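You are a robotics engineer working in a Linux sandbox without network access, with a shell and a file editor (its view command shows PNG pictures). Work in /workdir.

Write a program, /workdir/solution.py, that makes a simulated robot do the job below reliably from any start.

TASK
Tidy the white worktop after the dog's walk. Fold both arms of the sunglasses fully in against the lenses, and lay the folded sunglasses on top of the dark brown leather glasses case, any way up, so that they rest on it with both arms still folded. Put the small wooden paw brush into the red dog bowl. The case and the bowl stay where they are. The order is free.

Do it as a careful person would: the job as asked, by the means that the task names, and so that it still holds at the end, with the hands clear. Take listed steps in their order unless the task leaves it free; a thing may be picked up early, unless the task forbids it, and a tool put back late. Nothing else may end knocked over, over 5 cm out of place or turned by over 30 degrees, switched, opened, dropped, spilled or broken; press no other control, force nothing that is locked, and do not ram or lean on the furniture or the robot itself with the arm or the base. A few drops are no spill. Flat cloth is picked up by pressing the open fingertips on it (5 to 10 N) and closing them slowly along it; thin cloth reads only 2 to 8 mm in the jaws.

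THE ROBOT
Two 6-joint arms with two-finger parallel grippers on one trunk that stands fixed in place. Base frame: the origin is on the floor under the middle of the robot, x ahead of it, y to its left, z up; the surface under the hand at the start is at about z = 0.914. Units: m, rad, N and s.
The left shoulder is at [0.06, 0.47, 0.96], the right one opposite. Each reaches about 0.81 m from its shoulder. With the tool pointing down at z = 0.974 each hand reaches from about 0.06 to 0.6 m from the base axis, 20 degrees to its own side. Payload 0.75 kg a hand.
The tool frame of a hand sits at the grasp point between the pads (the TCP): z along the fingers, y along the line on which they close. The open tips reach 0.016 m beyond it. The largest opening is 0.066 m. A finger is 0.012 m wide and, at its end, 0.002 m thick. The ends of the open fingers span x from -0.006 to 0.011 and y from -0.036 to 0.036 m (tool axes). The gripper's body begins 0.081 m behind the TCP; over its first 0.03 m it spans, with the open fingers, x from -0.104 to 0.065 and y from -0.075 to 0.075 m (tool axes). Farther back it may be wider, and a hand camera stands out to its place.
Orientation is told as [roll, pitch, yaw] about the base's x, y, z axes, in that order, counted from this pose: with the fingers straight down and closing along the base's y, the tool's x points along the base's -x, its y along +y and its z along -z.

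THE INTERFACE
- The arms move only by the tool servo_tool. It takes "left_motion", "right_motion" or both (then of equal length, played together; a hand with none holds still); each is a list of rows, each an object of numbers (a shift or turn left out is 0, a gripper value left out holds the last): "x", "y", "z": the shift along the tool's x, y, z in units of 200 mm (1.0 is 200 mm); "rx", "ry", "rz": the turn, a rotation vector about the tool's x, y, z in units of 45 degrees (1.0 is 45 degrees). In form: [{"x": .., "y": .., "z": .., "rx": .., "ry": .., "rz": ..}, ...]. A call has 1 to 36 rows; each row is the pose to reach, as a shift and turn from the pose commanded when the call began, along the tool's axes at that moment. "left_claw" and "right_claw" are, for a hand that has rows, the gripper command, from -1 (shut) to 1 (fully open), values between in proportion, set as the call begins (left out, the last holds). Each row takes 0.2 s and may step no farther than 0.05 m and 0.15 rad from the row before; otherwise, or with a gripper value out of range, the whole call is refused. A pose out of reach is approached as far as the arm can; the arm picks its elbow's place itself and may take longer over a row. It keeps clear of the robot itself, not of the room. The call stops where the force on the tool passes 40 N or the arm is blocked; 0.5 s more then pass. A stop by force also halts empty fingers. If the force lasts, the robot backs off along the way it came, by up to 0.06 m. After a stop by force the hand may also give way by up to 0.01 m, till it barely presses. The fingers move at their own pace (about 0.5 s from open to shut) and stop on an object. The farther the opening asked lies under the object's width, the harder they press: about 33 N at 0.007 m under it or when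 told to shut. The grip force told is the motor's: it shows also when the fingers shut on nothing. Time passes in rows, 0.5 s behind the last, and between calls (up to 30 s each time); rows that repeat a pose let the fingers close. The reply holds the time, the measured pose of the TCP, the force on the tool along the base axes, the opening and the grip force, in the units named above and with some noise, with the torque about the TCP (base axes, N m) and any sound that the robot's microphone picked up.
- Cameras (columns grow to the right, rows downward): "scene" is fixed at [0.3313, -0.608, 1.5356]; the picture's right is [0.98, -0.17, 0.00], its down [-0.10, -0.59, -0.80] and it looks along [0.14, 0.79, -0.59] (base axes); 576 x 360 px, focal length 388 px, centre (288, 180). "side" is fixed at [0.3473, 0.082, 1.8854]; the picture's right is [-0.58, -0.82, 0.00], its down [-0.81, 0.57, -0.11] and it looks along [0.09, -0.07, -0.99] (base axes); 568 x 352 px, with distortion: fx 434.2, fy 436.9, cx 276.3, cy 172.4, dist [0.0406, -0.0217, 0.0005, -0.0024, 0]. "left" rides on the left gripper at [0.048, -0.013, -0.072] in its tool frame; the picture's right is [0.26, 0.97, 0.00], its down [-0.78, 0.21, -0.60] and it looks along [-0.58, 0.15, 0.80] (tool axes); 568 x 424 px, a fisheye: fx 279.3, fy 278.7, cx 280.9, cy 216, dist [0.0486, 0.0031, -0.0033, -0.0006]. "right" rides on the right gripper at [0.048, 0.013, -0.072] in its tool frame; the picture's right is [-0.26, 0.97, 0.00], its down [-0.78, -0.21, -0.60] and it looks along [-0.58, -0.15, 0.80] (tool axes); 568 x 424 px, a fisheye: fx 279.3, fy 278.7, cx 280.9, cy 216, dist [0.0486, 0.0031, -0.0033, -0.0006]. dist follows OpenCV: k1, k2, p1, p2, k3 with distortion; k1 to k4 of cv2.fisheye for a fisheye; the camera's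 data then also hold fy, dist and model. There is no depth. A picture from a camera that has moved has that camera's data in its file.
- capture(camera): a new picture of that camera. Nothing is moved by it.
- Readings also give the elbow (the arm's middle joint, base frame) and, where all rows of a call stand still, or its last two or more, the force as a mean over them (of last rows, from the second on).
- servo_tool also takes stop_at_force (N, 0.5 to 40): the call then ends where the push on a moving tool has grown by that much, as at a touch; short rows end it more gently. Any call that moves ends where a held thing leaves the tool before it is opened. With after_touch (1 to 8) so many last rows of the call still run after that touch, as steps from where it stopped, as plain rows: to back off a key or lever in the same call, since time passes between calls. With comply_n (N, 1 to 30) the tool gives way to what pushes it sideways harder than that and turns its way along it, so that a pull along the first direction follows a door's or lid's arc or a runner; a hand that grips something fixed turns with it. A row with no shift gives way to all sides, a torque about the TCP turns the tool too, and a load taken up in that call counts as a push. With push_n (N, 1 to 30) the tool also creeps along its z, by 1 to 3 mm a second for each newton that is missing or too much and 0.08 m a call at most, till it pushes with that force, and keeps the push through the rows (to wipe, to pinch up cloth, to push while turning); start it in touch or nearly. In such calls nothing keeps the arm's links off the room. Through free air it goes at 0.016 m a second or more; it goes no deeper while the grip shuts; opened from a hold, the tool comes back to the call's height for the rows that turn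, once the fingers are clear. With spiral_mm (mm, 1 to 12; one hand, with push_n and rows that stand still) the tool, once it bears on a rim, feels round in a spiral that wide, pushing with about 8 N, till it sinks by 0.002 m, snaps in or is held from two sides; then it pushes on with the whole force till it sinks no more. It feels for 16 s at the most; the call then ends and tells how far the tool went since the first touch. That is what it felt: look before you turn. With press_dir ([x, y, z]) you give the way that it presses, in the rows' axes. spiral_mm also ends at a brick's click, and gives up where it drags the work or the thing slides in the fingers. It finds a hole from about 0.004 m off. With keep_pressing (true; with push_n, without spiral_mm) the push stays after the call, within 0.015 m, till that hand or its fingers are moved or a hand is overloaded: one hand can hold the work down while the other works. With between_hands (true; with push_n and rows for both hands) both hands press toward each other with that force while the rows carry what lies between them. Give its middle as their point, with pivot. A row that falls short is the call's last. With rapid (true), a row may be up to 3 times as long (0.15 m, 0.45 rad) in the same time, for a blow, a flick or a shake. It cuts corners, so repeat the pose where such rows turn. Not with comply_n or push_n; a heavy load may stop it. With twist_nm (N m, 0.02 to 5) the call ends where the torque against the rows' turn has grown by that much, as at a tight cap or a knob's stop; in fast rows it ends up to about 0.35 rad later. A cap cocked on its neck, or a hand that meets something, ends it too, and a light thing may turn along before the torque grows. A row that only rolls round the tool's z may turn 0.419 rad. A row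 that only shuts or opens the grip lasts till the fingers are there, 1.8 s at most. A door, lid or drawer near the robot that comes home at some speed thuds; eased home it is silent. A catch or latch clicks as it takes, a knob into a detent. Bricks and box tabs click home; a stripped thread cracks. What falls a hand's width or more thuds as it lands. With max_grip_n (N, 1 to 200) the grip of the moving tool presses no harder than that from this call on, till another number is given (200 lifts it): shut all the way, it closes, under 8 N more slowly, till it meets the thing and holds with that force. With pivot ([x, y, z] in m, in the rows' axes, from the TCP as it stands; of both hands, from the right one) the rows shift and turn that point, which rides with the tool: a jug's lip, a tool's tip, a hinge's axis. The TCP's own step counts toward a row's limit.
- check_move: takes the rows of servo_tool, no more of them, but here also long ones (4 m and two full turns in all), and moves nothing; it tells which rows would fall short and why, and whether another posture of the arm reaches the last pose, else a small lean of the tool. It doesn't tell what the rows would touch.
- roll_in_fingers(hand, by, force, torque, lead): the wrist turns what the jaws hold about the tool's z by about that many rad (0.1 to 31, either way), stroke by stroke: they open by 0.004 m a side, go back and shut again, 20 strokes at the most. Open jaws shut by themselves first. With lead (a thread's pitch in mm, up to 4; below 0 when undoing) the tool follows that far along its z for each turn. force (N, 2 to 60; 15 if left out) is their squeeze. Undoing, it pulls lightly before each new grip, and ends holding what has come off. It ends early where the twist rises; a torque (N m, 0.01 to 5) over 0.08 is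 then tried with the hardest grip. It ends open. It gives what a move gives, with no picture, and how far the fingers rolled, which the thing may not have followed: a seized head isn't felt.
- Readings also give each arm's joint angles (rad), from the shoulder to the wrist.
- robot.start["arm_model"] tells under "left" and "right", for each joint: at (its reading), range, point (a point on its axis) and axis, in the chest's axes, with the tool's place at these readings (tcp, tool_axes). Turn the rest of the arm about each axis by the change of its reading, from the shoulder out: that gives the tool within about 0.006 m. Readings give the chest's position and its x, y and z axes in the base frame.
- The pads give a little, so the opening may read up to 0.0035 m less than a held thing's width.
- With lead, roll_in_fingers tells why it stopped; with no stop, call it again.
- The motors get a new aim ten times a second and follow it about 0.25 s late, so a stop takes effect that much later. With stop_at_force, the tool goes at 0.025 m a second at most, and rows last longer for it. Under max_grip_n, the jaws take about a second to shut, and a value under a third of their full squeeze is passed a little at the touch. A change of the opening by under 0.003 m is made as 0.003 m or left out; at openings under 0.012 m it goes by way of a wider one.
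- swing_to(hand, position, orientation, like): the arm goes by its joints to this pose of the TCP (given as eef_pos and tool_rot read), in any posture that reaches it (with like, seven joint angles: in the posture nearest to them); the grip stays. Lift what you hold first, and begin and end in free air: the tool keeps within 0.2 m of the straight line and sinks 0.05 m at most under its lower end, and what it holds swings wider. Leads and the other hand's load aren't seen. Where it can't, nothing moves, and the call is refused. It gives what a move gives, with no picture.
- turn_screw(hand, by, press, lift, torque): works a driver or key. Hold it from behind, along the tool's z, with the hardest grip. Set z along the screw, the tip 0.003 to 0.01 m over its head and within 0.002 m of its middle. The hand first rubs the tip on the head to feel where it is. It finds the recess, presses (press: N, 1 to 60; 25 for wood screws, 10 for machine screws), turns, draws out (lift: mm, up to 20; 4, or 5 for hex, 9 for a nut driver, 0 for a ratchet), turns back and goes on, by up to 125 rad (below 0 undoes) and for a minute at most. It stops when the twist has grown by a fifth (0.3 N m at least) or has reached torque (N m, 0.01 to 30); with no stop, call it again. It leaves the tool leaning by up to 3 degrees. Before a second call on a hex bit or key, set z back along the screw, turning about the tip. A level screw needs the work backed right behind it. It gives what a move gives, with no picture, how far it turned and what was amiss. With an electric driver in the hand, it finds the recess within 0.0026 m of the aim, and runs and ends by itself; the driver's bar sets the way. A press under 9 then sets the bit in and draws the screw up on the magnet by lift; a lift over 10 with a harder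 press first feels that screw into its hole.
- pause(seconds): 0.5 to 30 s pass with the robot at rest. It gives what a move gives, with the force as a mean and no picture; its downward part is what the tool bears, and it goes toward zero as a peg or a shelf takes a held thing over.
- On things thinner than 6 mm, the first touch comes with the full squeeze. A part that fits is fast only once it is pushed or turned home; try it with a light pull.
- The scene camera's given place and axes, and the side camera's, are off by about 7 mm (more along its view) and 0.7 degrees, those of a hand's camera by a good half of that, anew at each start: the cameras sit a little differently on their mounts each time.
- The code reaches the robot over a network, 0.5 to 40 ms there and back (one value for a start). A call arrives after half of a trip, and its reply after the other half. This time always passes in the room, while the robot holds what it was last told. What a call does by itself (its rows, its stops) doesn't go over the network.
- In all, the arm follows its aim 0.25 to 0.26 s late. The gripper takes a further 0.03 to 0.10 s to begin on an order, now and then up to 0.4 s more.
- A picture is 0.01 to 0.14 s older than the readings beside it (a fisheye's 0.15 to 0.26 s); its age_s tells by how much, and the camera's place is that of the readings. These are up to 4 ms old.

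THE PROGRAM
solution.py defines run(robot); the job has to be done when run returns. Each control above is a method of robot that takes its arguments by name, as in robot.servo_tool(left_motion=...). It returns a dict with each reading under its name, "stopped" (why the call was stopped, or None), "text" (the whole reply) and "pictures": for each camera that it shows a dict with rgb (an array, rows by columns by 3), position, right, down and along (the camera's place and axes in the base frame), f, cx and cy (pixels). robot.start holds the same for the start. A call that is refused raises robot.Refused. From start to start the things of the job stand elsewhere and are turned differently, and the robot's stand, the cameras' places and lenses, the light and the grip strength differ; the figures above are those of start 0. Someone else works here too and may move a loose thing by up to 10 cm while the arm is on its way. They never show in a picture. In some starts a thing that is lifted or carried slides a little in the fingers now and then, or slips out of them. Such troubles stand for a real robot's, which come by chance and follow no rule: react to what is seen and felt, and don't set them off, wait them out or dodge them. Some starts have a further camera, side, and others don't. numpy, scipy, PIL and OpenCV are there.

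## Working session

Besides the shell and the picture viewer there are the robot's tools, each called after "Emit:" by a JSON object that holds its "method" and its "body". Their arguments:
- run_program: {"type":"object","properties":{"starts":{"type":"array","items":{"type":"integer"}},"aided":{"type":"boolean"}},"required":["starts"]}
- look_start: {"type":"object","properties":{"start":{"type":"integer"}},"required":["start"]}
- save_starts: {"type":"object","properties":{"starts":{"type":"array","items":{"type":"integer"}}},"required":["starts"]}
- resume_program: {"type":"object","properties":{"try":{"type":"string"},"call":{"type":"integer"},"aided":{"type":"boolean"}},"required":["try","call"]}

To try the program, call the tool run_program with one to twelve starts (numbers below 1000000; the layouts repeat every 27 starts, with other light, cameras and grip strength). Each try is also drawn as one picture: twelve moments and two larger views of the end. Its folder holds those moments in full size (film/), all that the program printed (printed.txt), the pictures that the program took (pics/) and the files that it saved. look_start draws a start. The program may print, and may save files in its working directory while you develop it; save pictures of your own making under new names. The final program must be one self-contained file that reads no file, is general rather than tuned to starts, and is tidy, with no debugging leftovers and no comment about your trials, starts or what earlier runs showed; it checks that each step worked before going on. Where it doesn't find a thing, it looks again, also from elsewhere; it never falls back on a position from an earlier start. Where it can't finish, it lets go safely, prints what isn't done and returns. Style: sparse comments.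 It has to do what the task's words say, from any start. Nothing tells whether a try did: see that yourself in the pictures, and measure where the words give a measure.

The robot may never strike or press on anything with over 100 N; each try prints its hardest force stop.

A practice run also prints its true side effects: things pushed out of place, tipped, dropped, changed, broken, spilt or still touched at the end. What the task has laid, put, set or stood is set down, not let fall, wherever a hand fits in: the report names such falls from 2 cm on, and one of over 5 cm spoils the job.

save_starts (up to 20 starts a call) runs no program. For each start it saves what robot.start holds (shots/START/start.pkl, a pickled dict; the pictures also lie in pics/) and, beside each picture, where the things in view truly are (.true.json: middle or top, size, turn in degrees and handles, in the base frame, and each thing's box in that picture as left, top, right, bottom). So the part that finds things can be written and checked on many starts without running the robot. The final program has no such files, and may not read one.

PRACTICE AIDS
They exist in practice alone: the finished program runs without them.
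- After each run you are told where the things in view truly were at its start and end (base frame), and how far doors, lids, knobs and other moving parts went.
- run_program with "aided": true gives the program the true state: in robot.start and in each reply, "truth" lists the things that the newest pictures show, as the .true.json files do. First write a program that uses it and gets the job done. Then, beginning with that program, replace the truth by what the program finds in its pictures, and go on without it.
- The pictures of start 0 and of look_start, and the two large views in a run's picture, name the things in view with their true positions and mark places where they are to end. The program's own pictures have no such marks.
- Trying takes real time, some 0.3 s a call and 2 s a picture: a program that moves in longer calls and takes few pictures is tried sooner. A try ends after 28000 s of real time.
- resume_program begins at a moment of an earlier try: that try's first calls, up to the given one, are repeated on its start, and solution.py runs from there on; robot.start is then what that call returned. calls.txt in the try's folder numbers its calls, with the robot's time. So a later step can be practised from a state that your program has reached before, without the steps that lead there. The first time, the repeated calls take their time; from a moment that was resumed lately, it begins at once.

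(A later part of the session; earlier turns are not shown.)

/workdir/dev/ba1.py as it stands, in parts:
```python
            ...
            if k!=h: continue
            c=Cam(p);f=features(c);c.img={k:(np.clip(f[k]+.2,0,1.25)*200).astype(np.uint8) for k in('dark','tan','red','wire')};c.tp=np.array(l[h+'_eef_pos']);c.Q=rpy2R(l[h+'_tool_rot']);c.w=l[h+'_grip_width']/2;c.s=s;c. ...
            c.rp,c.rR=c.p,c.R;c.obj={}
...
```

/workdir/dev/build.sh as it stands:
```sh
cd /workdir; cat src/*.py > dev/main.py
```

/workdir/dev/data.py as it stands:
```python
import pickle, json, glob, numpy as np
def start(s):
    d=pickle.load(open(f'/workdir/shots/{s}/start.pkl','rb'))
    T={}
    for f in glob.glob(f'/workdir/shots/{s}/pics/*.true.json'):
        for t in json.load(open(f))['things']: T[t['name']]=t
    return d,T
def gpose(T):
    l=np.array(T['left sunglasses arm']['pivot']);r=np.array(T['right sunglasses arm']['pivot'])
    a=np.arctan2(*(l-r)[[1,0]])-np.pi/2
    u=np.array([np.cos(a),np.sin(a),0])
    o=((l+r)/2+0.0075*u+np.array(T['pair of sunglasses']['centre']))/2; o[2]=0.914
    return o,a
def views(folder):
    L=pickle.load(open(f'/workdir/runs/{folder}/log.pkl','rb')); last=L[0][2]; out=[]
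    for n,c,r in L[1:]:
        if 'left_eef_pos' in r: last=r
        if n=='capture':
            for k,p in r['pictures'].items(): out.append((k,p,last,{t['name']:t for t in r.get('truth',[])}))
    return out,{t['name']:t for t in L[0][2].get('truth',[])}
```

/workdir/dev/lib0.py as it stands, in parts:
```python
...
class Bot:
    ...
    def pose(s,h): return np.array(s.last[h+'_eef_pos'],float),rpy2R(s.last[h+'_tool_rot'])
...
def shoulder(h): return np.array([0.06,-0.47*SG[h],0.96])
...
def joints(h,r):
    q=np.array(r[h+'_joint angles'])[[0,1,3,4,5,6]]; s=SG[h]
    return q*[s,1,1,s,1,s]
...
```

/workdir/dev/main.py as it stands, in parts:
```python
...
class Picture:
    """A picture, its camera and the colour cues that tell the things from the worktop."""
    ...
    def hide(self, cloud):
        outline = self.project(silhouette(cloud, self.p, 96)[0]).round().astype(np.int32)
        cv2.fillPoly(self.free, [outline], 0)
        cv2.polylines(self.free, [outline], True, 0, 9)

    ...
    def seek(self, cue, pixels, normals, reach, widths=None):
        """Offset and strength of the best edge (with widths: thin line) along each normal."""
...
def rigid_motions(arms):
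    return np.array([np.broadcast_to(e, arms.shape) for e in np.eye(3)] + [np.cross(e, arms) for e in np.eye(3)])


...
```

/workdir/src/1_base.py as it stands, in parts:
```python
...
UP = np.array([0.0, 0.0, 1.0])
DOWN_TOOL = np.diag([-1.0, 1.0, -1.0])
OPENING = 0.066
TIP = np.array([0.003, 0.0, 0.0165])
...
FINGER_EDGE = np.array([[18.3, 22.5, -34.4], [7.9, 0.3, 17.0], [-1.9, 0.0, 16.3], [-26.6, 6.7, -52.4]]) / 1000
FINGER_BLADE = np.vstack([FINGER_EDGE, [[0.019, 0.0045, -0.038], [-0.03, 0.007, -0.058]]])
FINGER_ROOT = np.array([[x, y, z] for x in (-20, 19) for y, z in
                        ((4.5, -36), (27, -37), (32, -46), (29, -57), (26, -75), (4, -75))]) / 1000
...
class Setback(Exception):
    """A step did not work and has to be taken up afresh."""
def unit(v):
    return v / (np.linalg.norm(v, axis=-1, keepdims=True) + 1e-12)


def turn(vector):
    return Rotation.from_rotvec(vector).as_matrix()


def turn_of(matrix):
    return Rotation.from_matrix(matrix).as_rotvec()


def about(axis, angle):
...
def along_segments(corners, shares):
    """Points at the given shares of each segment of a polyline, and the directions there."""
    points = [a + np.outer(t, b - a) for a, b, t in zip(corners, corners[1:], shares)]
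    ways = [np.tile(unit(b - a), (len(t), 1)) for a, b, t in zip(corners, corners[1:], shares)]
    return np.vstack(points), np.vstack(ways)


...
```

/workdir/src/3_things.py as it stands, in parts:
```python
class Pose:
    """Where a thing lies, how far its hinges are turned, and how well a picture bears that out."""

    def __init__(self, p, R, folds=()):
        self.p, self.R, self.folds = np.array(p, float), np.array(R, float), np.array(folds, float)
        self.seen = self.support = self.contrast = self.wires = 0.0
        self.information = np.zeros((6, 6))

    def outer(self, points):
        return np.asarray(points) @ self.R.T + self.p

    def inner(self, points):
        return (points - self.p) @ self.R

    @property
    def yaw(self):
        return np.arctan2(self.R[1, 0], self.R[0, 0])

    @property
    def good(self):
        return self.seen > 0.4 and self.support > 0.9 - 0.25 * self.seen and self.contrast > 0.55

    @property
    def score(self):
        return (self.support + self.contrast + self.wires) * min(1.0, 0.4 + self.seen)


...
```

View /workdir/dev/a.png

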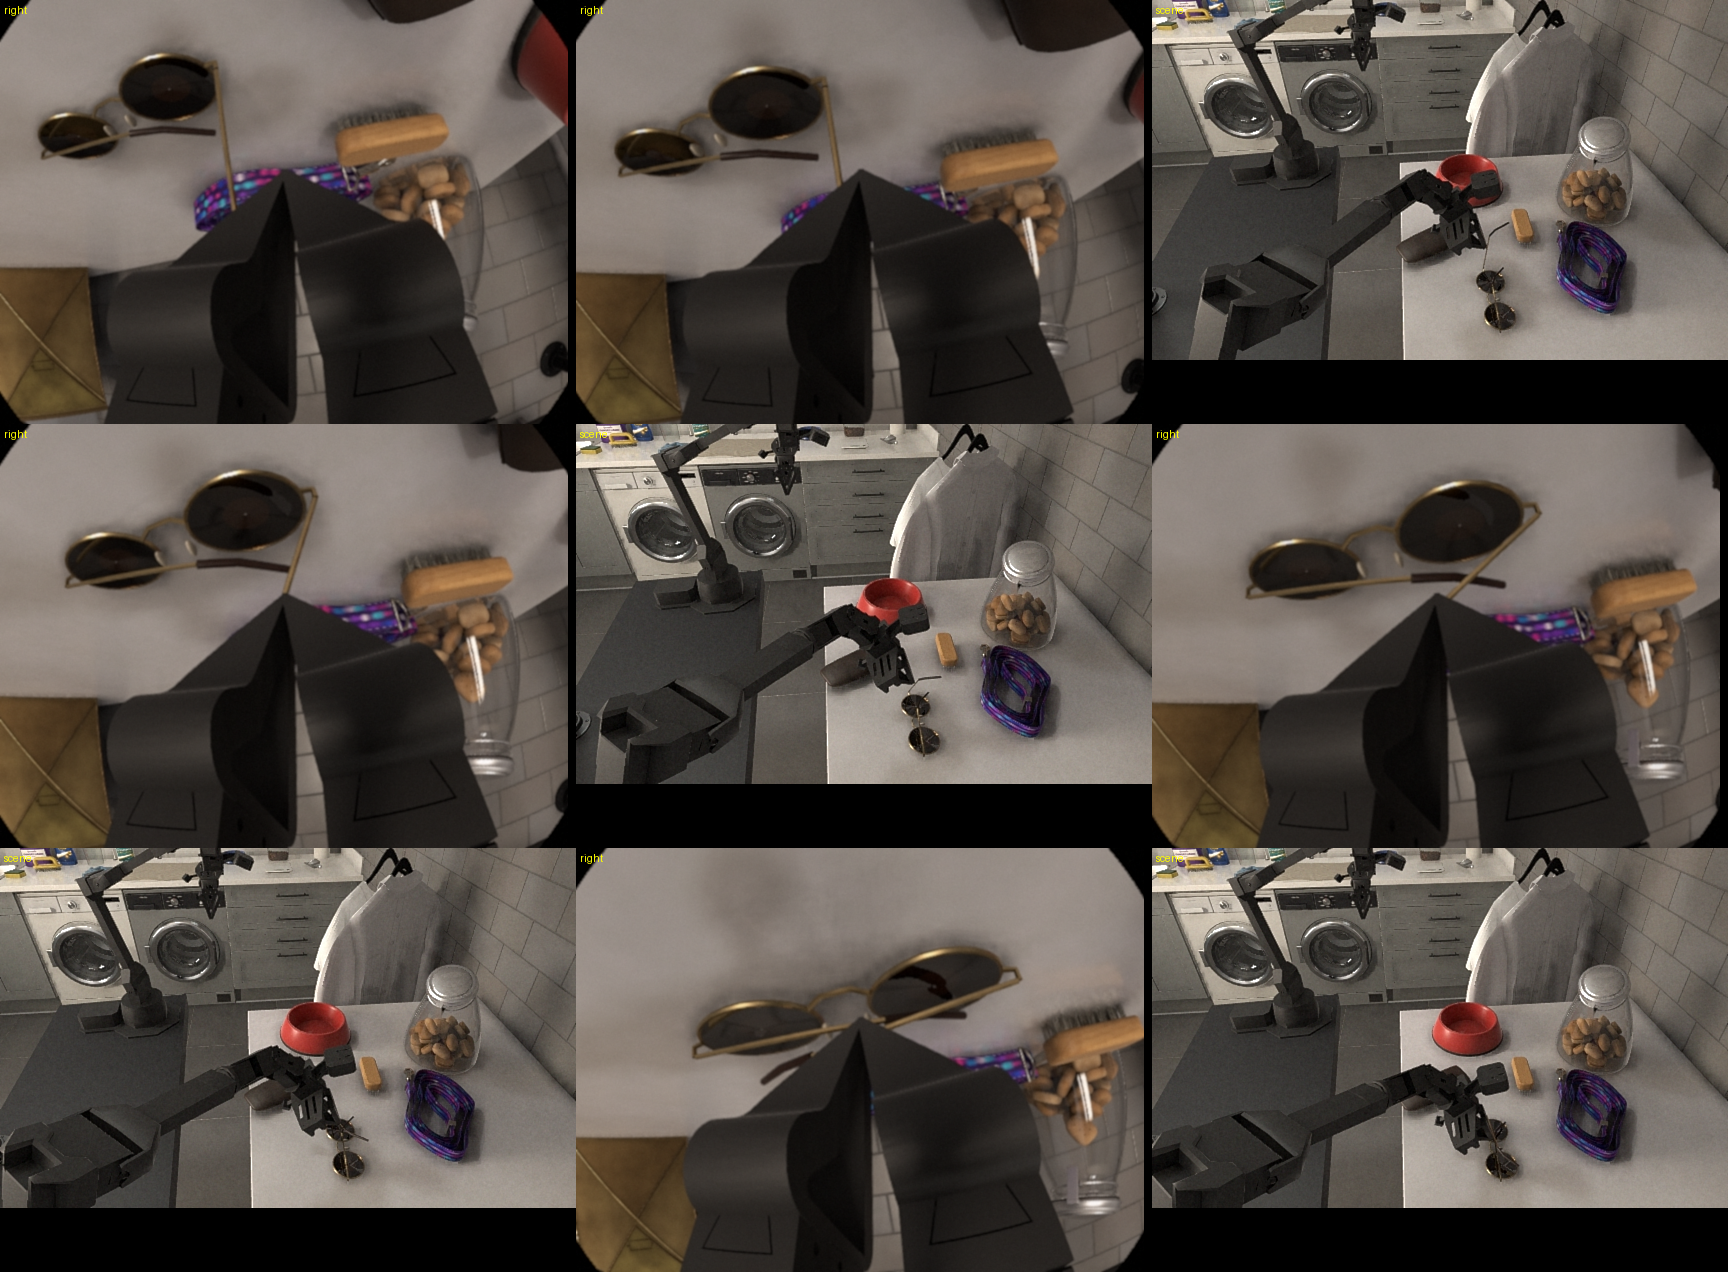

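View /workdir/dev/b.png

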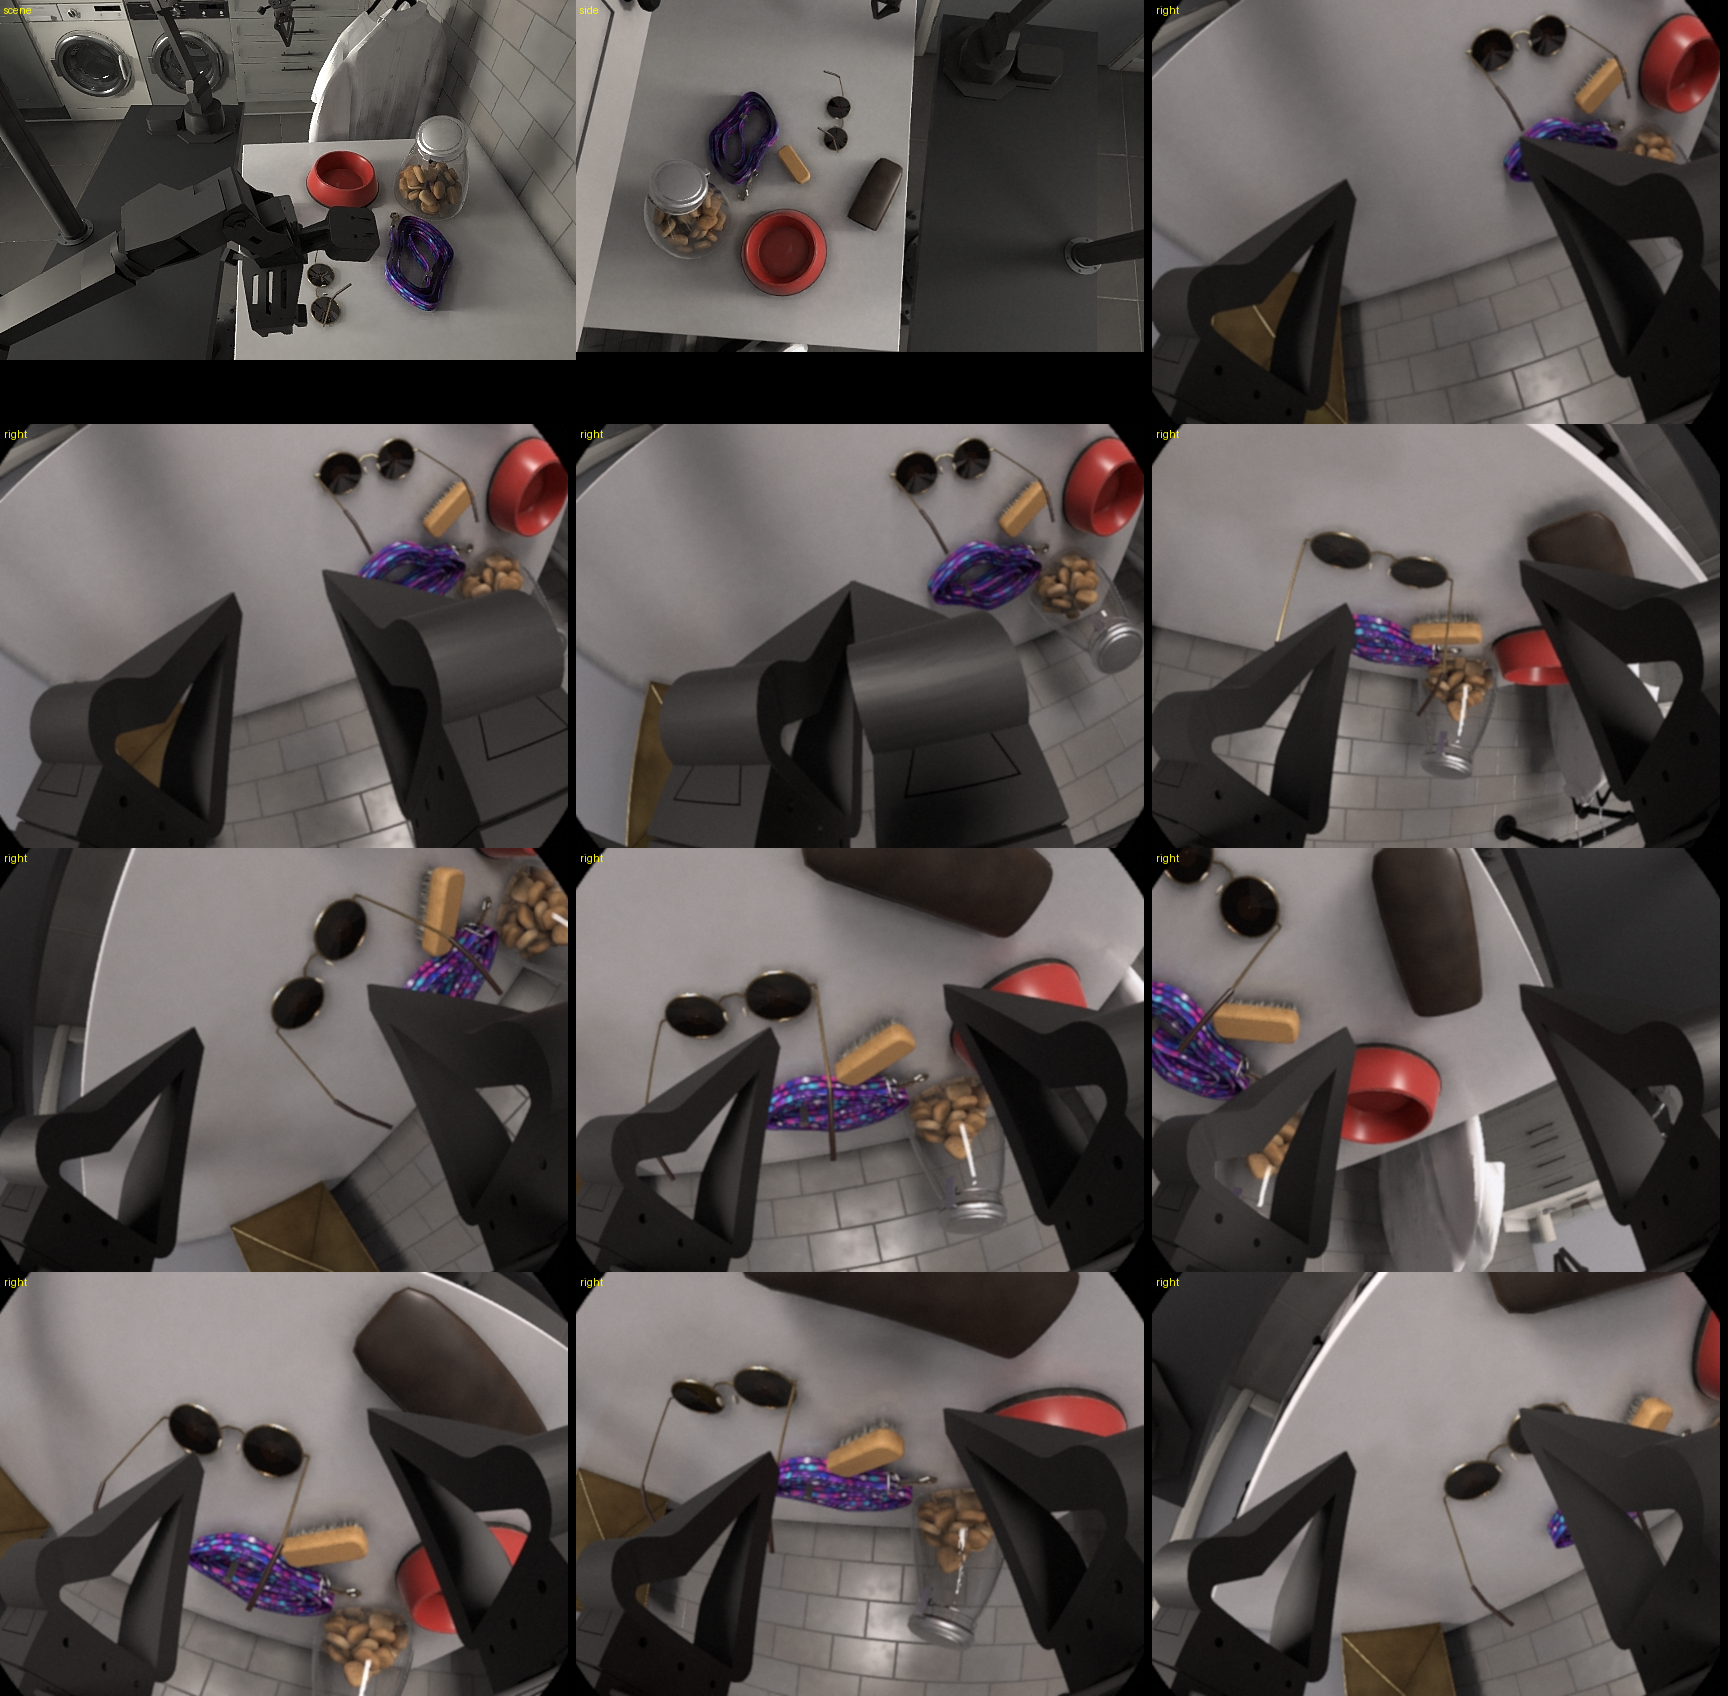

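```bash
cd /workdir && cat > src/4_arm.py <<'E'


UPPER_ARM, CRANK, FOREARM, HAND = np.hypot(0.3, 0.06), np.arctan2(0.06, 0.3), 0.3, 0.2
FLANGE = about(1, np.pi / 2)
JOINT_LOW = np.array([-2.0, -1.6, CRANK, -2.2, 0.3, -2.9])
JOINT_HIGH = np.array([2.0, 1.17, 2.95, 2.2, 2.1, 2.9])
LEVERS = np.array([0.6, 0.6, 0.45, 0.2, 0.2, 0.05])

# Balls (x, y, z, radius) that cover a finger, and the gripper's body with some room to spare.
FINGER_BALLS = np.array([[x, y, z, radius] for xs, y, z, radius in (
    ((0, 6), 1, 14.5, 2), ((-2.5, 7), 3, 7, 3), ((-4, 7), 4.5, -2, 4.5), ((-6, 7), 8, -14, 7),
    ((-9, 8), 12, -30, 10), ((-12, 5), 17, -52, 15)) for x in xs]) / 1000
BODY_BALLS = np.array([[0, -50, -105, 42], [0, 0, -105, 42], [0, 50, -105, 42], [46, -13, -86, 30], [46, 13, -86, 30],
                       [-75, 0, -110, 42], [-80, 0, -140, 45], [0, 0, -150, 50], [0, 0, -200, 50]]) / 1000


def forward(q):
    """The tool's position and axes and the elbow's position, counted from the shoulder."""
    q = np.moveaxis(np.asarray(q), -1, 0)
    waist = about(2, q[0])
    elbow = UPPER_ARM * (waist @ about(1, q[1] + CRANK))[..., 2]
    forearm = waist @ about(1, q[1] + q[2] - np.pi / 2)
    R = forearm @ about(0, q[3]) @ about(1, q[4]) @ about(0, q[5]) @ FLANGE
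    return elbow + FOREARM * forearm[..., 0] + HAND * R[..., 2], R, elbow


def inverse(p, R, least_bend=0.0):
    x, y, z = np.moveaxis(p - HAND * R[..., 2], -1, 0)
    cosine = (x * x + y * y + z * z - UPPER_ARM ** 2 - FOREARM ** 2) / (2 * UPPER_ARM * FOREARM)
    bend = np.arccos(np.clip(cosine, -1, np.cos(least_bend)))
    waist = np.arctan2(y, x)
    lift = np.arctan2(np.hypot(x, y), z) - np.arctan2(FOREARM * np.sin(bend), UPPER_ARM + FOREARM * np.cos(bend))
    m = about(1, np.pi / 2 - lift - bend) @ about(2, -waist) @ R @ FLANGE.T
    return np.stack([waist, lift - CRANK, bend + CRANK, np.arctan2(m[..., 1, 0], -m[..., 2, 0]),
                     np.arccos(np.clip(m[..., 0, 0], -1, 1)), np.arctan2(m[..., 0, 1], m[..., 0, 2])], -1)


def subdivide(path, step, angle):
    """The joint path from its second point on, in steps no longer than the given ones."""
    steps = []
    for a, b in zip(path, path[1:]):
        p, R, _ = forward(np.linspace(a, b, 9))
        shift = np.linalg.norm(np.diff(p, axis=0), axis=1).max()
        swing = np.linalg.norm(turn_of(R[1:] @ R[:-1].transpose(0, 2, 1)), axis=1).max()
        steps += list(np.linspace(a, b, 2 + int(8 * max(shift / step, swing / angle)))[1:])
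    return np.array(steps)


def sag_and_play(q):
    """How far each joint hangs off its command, and how far friction holds it back."""
    forearm = about(1, q[1] + q[2] - np.pi / 2)
    hand = forearm @ about(0, q[3]) @ about(1, q[4])
    moment = np.cross(UP, hand[:, 0])
    sag = np.array([0, 0.0225 * np.sin(q[1] + CRANK) + 0.0137 * forearm[0, 0] + 0.0027 * hand[0, 0],
                    0.0056 * forearm[0, 0] + 0.0037 * hand[0, 0],
                    0.006 * moment @ forearm[:, 0], 0.006 * moment @ hand[:, 1], 0])
    return sag, np.array([0.003, 0.0104 + 0.4 * abs(sag[1]), 0.0075, 0.003, 0.004, 0.003])


class Arm:
    """An arm with its hand camera. Poses and joint angles are the true ones, as far as they are known."""

    spread = np.array([0.012, 0.008, 0.008, 0.04, 0.03, 0.03, 0.006, 0.006, 0.003])

    def __init__(self, robot, name):
        self.robot, self.name = robot, name
        self.seat = np.add(robot.start["chest position"], robot.start["arm_model"][name]["point"][1])
        self.shoulder, self.offsets = self.seat.copy(), np.zeros(6)
        self.home = inverse(np.array([0.19, 0.0, 0.07]), about(1, -0.4) @ DOWN_TOOL)
        self.command = self.aim = None
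        self.side, self.trims = np.zeros(6), np.zeros((2, 6))
        self.take(robot.start)
        picture = Picture(robot.start["pictures"][name])
        p, R, _ = forward(self.read)
        self.mount = self.given_mount = Pose((picture.p - self.seat - p) @ R, R.T @ picture.R)
        self.finger_views = []

    def take(self, reply):
        self.reply, self.width = reply, reply[self.name + "_grip_width"]
        R = Rotation.from_euler("xyz", reply[self.name + "_tool_rot"]).as_matrix() @ DOWN_TOOL
        self.read = inverse(reply[self.name + "_eef_pos"] - self.seat, R)

    @property
    def q(self):
        return self.read + self.offsets

    @property
    def tool(self):
        p, R, _ = forward(self.q)
        return Pose(p + self.shoulder, R)

    def joints_for(self, p, R):
        return inverse(p - self.shoulder, R, 0.28)

    def strain(self, p, R):
        """How awkward the poses are for this arm; infinite where it cannot take them."""
        q = self.joints_for(p, R)
        stretch = np.linalg.norm(p - HAND * R[..., 2] - self.shoulder, axis=-1)
        room = np.minimum(q - JOINT_LOW, JOINT_HIGH - q).min(-1)
        cost = (ramp(stretch, 0.575, 0.598) ** 2 + ramp(room, 0.25, 0) ** 2
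                + 0.1 * q[..., 3] ** 2 + 0.05 * q[..., 5] ** 2)
        return np.where((stretch < 0.598) & (room > 0), cost, np.inf)

    def balls(self, q, width):
        p, R, elbow = forward(q)
        finger = FINGER_BALLS + [0, width / 2, 0, 0]
        hand = np.vstack([finger, finger * [1, -1, 1, 1], BODY_BALLS])
        wrist = p - HAND * R[..., 2]
        forearm = wrist[..., None, :] + (elbow - wrist)[..., None, :] * np.linspace(0.2, 1, 5)[:, None]
        centres = np.concatenate([p[..., None, :] + hand[:, :3] @ R.swapaxes(-1, -2), forearm], -2)
        return centres + self.shoulder, np.r_[hand[:, 3], np.full(5, 0.045)]

    def anchor(self):
        """Rows count from the commanded pose, which is unknown at first and after a stop: set it anew."""
        command = self.read - sag_and_play(self.read)[0]
        p, R, _ = forward(command)
        try:
            self.take(self.robot.swing_to(
                hand=self.name, position=(p + self.seat).tolist(), like=self.reply[self.name + "_joint angles"],
                orientation=Rotation.from_matrix(R @ DOWN_TOOL).as_euler("xyz").tolist()))
        except self.robot.Refused:
            command = self.read
        self.command, self.aim, self.side = command, self.read, np.zeros(6)

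    def command_for(self, aim):
        sag, play = sag_and_play(aim)
        return aim - sag + self.side * play + (self.trims * [1 - self.side, 1 + self.side]).sum(0) / 2

    def send(self, commands, **options):
        commands = subdivide([self.command, *commands], 0.045, 0.135)
        for part in np.array_split(commands, -(-len(commands) // 36)):
            (p0, R0, _), (p, R, _) = forward(self.command), forward(part)
            rows = np.c_[(p - p0) @ R0 / 0.2, turn_of(R0.T @ R) / (np.pi / 4)].tolist()
            options[self.name + "_motion"] = [dict(zip(("x", "y", "z", "rx", "ry", "rz"), row)) for row in rows]
            self.take(self.robot.servo_tool(**options))
            trouble = self.reply["stopped"] or next((key for key in self.reply if "out of reach" in key), None)
            self.command = None if trouble else part[-1]
            if trouble:
                raise Setback(f"the {self.name} arm stopped: {trouble}")

    def follow(self, path, pace=0.03):
        """Goes through the joint positions at so many metres a row, leading the joints by their sag and play."""
        if self.command is None:
            self.anchor()
        commands = []
        for aim in subdivide([self.aim, *(np.array(path) - self.offsets)], pace, 0.04 + 2 * pace):
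            self.side, self.aim = np.clip(self.side + (aim - self.aim) / 0.001, -1, 1), aim
            commands.append(self.command_for(aim))
        self.send(commands + commands[-1:] * 2)

    def settle(self, tolerance=0.001, rounds=4):
        for _ in range(rounds):
            if np.linalg.norm(forward(self.aim)[0] - forward(self.read)[0]) < tolerance:
                break
            error = self.aim - self.read
            error *= abs(error) * LEVERS > 0.4 * tolerance
            self.trims = np.clip(self.trims + error * [self.side < -0.9, self.side > 0.9], -0.015, 0.015)
            self.side = np.where(error == 0, self.side, np.sign(error))
            self.send([self.command_for(self.aim)] * 2)

    def line(self, goal, pace=0.008):
        if self.command is None:
            self.anchor()
        p, R, _ = forward(self.aim + self.offsets)
        shift = goal.p - self.shoulder - p
        shares = np.linspace(0, 1, 2 + int(1.1 * np.linalg.norm(shift) / pace))[1:, None]
        self.follow(self.joints_for(self.shoulder + p + shares * shift, turn(shares * turn_of(goal.R @ R.T)) @ R), pace)

    def grip(self, width, force=200):
        if self.command is None:
            self.anchor()
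        claw = float(np.clip(2 * width / OPENING - 1, -1, 1))
        self.send([self.command] * (4 if force == 200 else 9), **{self.name + "_claw": claw, "max_grip_n": force})

    def nudge(self, step):
        self.offsets, self.shoulder = self.offsets + step[:6], self.shoulder + step[6:]

    def motions(self, point):
        """The shift and turn of a point that rides with the camera, for each calibrated figure."""
        p, R, _ = forward(self.q + 1e-5 * np.eye(6))
        tool = self.tool
        turns = turn_of(R @ tool.R.T)
        shifts = p + self.shoulder - tool.p + np.cross(turns, point - tool.p)
        return np.c_[np.c_[shifts, turns].T / 1e-5, np.eye(6, 3)]

    def place(self, picture):
        camera = self.tool @ self.mount
        picture.p, picture.R = camera.p, camera.R

    def calibrate_mount(self, picture):
        """Finds how the camera sits on the hand from the outline of the open fingers in its first pictures."""
        if self.width < 0.06 or len(self.finger_views) > 2:
            return
        self.finger_views.append(picture)
        shares = np.linspace(0.15, 0.93, 14), np.linspace(0.25, 0.75, 5), np.linspace(0.06, 0.9, 14)
        points, ways = along_segments(FINGER_EDGE + [0, self.width / 2, 0], shares)
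        points, ways = np.vstack([points, points * [1, -1, 1]]), np.vstack([-ways, ways * [1, -1, 1]])
        prior, error = np.diag(np.array([0.003, 0.003, 0.005, 0.004, 0.004, 0.004]) ** -2), np.zeros(6)
        self.mount = self.given_mount
        for reach in (28, 24, 20, 12, 8, 4, 3, 3):
            normal, pull = prior.copy(), -prior @ error
            for view in self.finger_views:
                view.p, view.R = self.mount.p, self.mount.R
                pixels, normals = view.normals(points, ways)
                offset, strength = view.seek("dark", pixels, normals, reach)
                slopes = -view.slopes(points, normals, rigid_motions(points - view.p))
                weighted = slopes * (4 * (strength > 0.15) / (1 + (4 * offset / reach) ** 2))[:, None]
                normal, pull = normal + weighted.T @ slopes, pull + weighted.T @ offset
            error = error + np.linalg.solve(normal, pull)
            self.mount = self.given_mount.moved(error)

    def hide_in(self, picture, own):
        for part, side in itertools.product((FINGER_BLADE, FINGER_ROOT), (1, -1)):
            picture.hide(self.tool.outer((part + [0, self.width / 2, 0]) * [1, side, 1]))
        if not own:
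            centres, radii = self.balls(self.q, self.width)
            for centre, radius in zip(centres[radii > 0.02], radii[radii > 0.02]):
                picture.hide(centre + 0.9 * radius * BALL)


class FixedCamera:
    spread = np.array([0.008, 0.008, 0.01, 0.01, 0.01, 0.01])

    def __init__(self, name, data):
        picture = Picture(data)
        self.name, self.pose = name, Pose(picture.p, picture.R)

    def nudge(self, step):
        self.pose = self.pose.moved(step)

    def motions(self, point):
        return np.vstack([rigid_motions(point - self.pose.p).T, np.eye(3, 6, 3)])

    def place(self, picture):
        picture.p, picture.R = self.pose.p, self.pose.R
E
python - <<'E'
import re
p='/workdir/src/1_base.py'; s=open(p).read()
s=s.replace('''def turn(vector):''','''def ramp(value, start, end):
    return np.clip((value - start) / (end - start), 0, None)


def turn(vector):''')
s+='''

BALL = unit(np.array([corner for corner in itertools.product((-1, 0, 1), repeat=3) if any(corner)]))
'''
open(p,'w').write(s)
p='/workdir/src/3_things.py'; s=open(p).read()
s=s.replace('''    @property
    def yaw(self):''','''    def __matmul__(self, other):
        return Pose(self.outer(other.p), self.R @ other.R, other.folds)

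    def inverted(self):
        return Pose(-self.p @ self.R, self.R.T)

    def moved(self, step):
        return Pose(self.p + step[:3], turn(step[3:]) @ self.R, self.folds)

    def shifted(self, shift):
        return Pose(self.p + shift, self.R, self.folds)

    def step_to(self, other):
        return np.r_[other.p - self.p, turn_of(other.R @ self.R.T)]

    @property
    def yaw(self):''')
open(p,'w').write(s)
E
sh dev/build.sh
cat > dev/t_mount.py <<'E'
import sys,time,pickle;sys.path.insert(0,'dev')
from main import *
from data import *
class R: pass
for s in(0,5,8,10,19,24):
    L=pickle.load(open(f'runs/007_start{s}/log.pkl','rb'));r=R();r.start=L[0][2]
    V,T=views(f'007_start{s}')
    for h in('left','right'):
        W=[(r.start['pictures'][h],r.start)]+[(p,l) for k,p,l,_ in V if k==h and l[h+'_grip_width']>.06]
        out=[]
        for p,l in W:
            a=Arm(r,h);a.take(l);a.calibrate_mount(Picture(p));out.append(np.r_[a.given_mount.step_to(a.mount),a.mount.inner(TIP)-a.given_mount.inner(TIP)])
        out=np.array(out)*1e3;m=np.median(out,0)
        print(s,h,m[:6].round(1),'tip dev',np.linalg.norm((out-m)[:,6:],axis=1).round(1))
E
python dev/t_mount.py
```

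```text
0 left [ 0.4 -2.2 -1.5  0.7 -0.1 -5.5] tip dev [0.3 0.9 0.  0.1 0.  0.1 0.1 0.1 0.  0.1 0.  0.1 0.  0.1 0.  0.1 0.1 0.
 0.  0.1 0.1 0.1 0.1 0.1]
0 right [ 4.  -1.2 -2.7  1.3  2.4  4.3] tip dev [0.3 0.2 0.1 0.  0.  0.3 0.1 0.1 0.  0.1 0.3 0.2 0.1 0.1 0.1 0.1 0.  0.1
 0.  0.1 0.  0.1 0.1 0.3]
5 left [ 2.4 -0.6 -3.  -2.5 -2.  -6.8] tip dev [0.1 2.  0.1 0.  0.  0.  0.2 0.1 0.1 0.1 0.2 0.1 0.1 0.1 0.  0.1 0.  0.1
 0.1 0.1 0.  0.1 0.1 0.1]
5 right [-5.1 -0.9  2.2 -1.6 -6.6 -1.5] tip dev [0.2 0.4 0.  0.1 0.1 0.2 0.2 0.1 0.1 0.1 0.  0.2 0.2 0.1 0.1 0.1 0.1 0.1
 0.  0.1 0.1 0.  0.1 0.1]
8 left [-2.2 -5.3 -1.3  0.  -1.6 -2.5] tip dev [ 0.1  4.9  0.   1.8  0.1  0.1 14.   0.3  0.2  0.1  0.4  0.   0.1  0.1
  0.   0.3  0.   0.1  0.2  0.1  0.1  0.2  0.1  0.1]
8 right [-1.   0.4 -3.9  4.6  4.6  5.8] tip dev [0.1 0.2 0.1 0.1 0.1 0.1 0.2 0.  0.2 0.  0.1 0.2 0.  0.1 0.  0.  0.  0.1
 0.1 0.1 0.1 0.1 0.1 0.1]
10 left [-3.2  0.7  7.9 -6.1 -2.1 -0. ] tip dev [0.1 0.1 0.1 0.  0.2 0.1 0.2 0.1 0.1 0.1 0.1 0.  0.1 0.1 0.1 0.1 0.1 0.
 0.1 0.1 0.  0.3 0.  0.1]
10 right [-2.7 -1.2  2.9  8.1 -3.3  1. ] tip dev [0.1 0.1 0.1 0.1 0.1 0.1 0.1 0.1 0.1 0.1 0.1 0.  0.1 0.1 0.1 0.1 0.  0.1
 0.1 0.  0.2 0.1 0.1 0.1]
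19 left [-3.3 -2.  -0.4 -3.  -5.1  5.1] tip dev [0.1 0.3 0.  0.1 0.1 0.  0.2 0.1 0.1 0.  0.1 0.2 0.1 0.2 0.  0.1 0.1 0.1
 0.1 0.2 0.1 0.  0.1 0. ]
19 right [-1.2  0.3  2.5  1.7 -1.6  2.6] tip dev [0.3 0.1 0.1 0.1 0.1 0.1 0.  0.1 0.2 0.1 0.1 0.1 0.  0.1 0.1 0.1 0.2 0.2
 0.  0.1 0.1 0.1 0.1 0.2]
24 left [ 2.4 -4.5 -3.6 -0.6  2.  -7.7] tip dev [0.1 0.1 0.  0.2 0.  0.1 0.1 0.5 0.1 0.2 0.1 0.1 0.2 0.3 0.  0.1 0.1 0.2
 0.1 0.5 0.1 0.2 0.1 0.2]
24 right [ 2.4  2.7 -7.8  4.9 -1.8  1.2] tip dev [0.2 0.3 0.1 0.  0.1 4.9 0.1 0.4 0.1 0.  0.2 0.  0.1 0.1 0.1 0.  0.1 0.1
 0.  0.1 0.1 0.  0.1 0.1]
```

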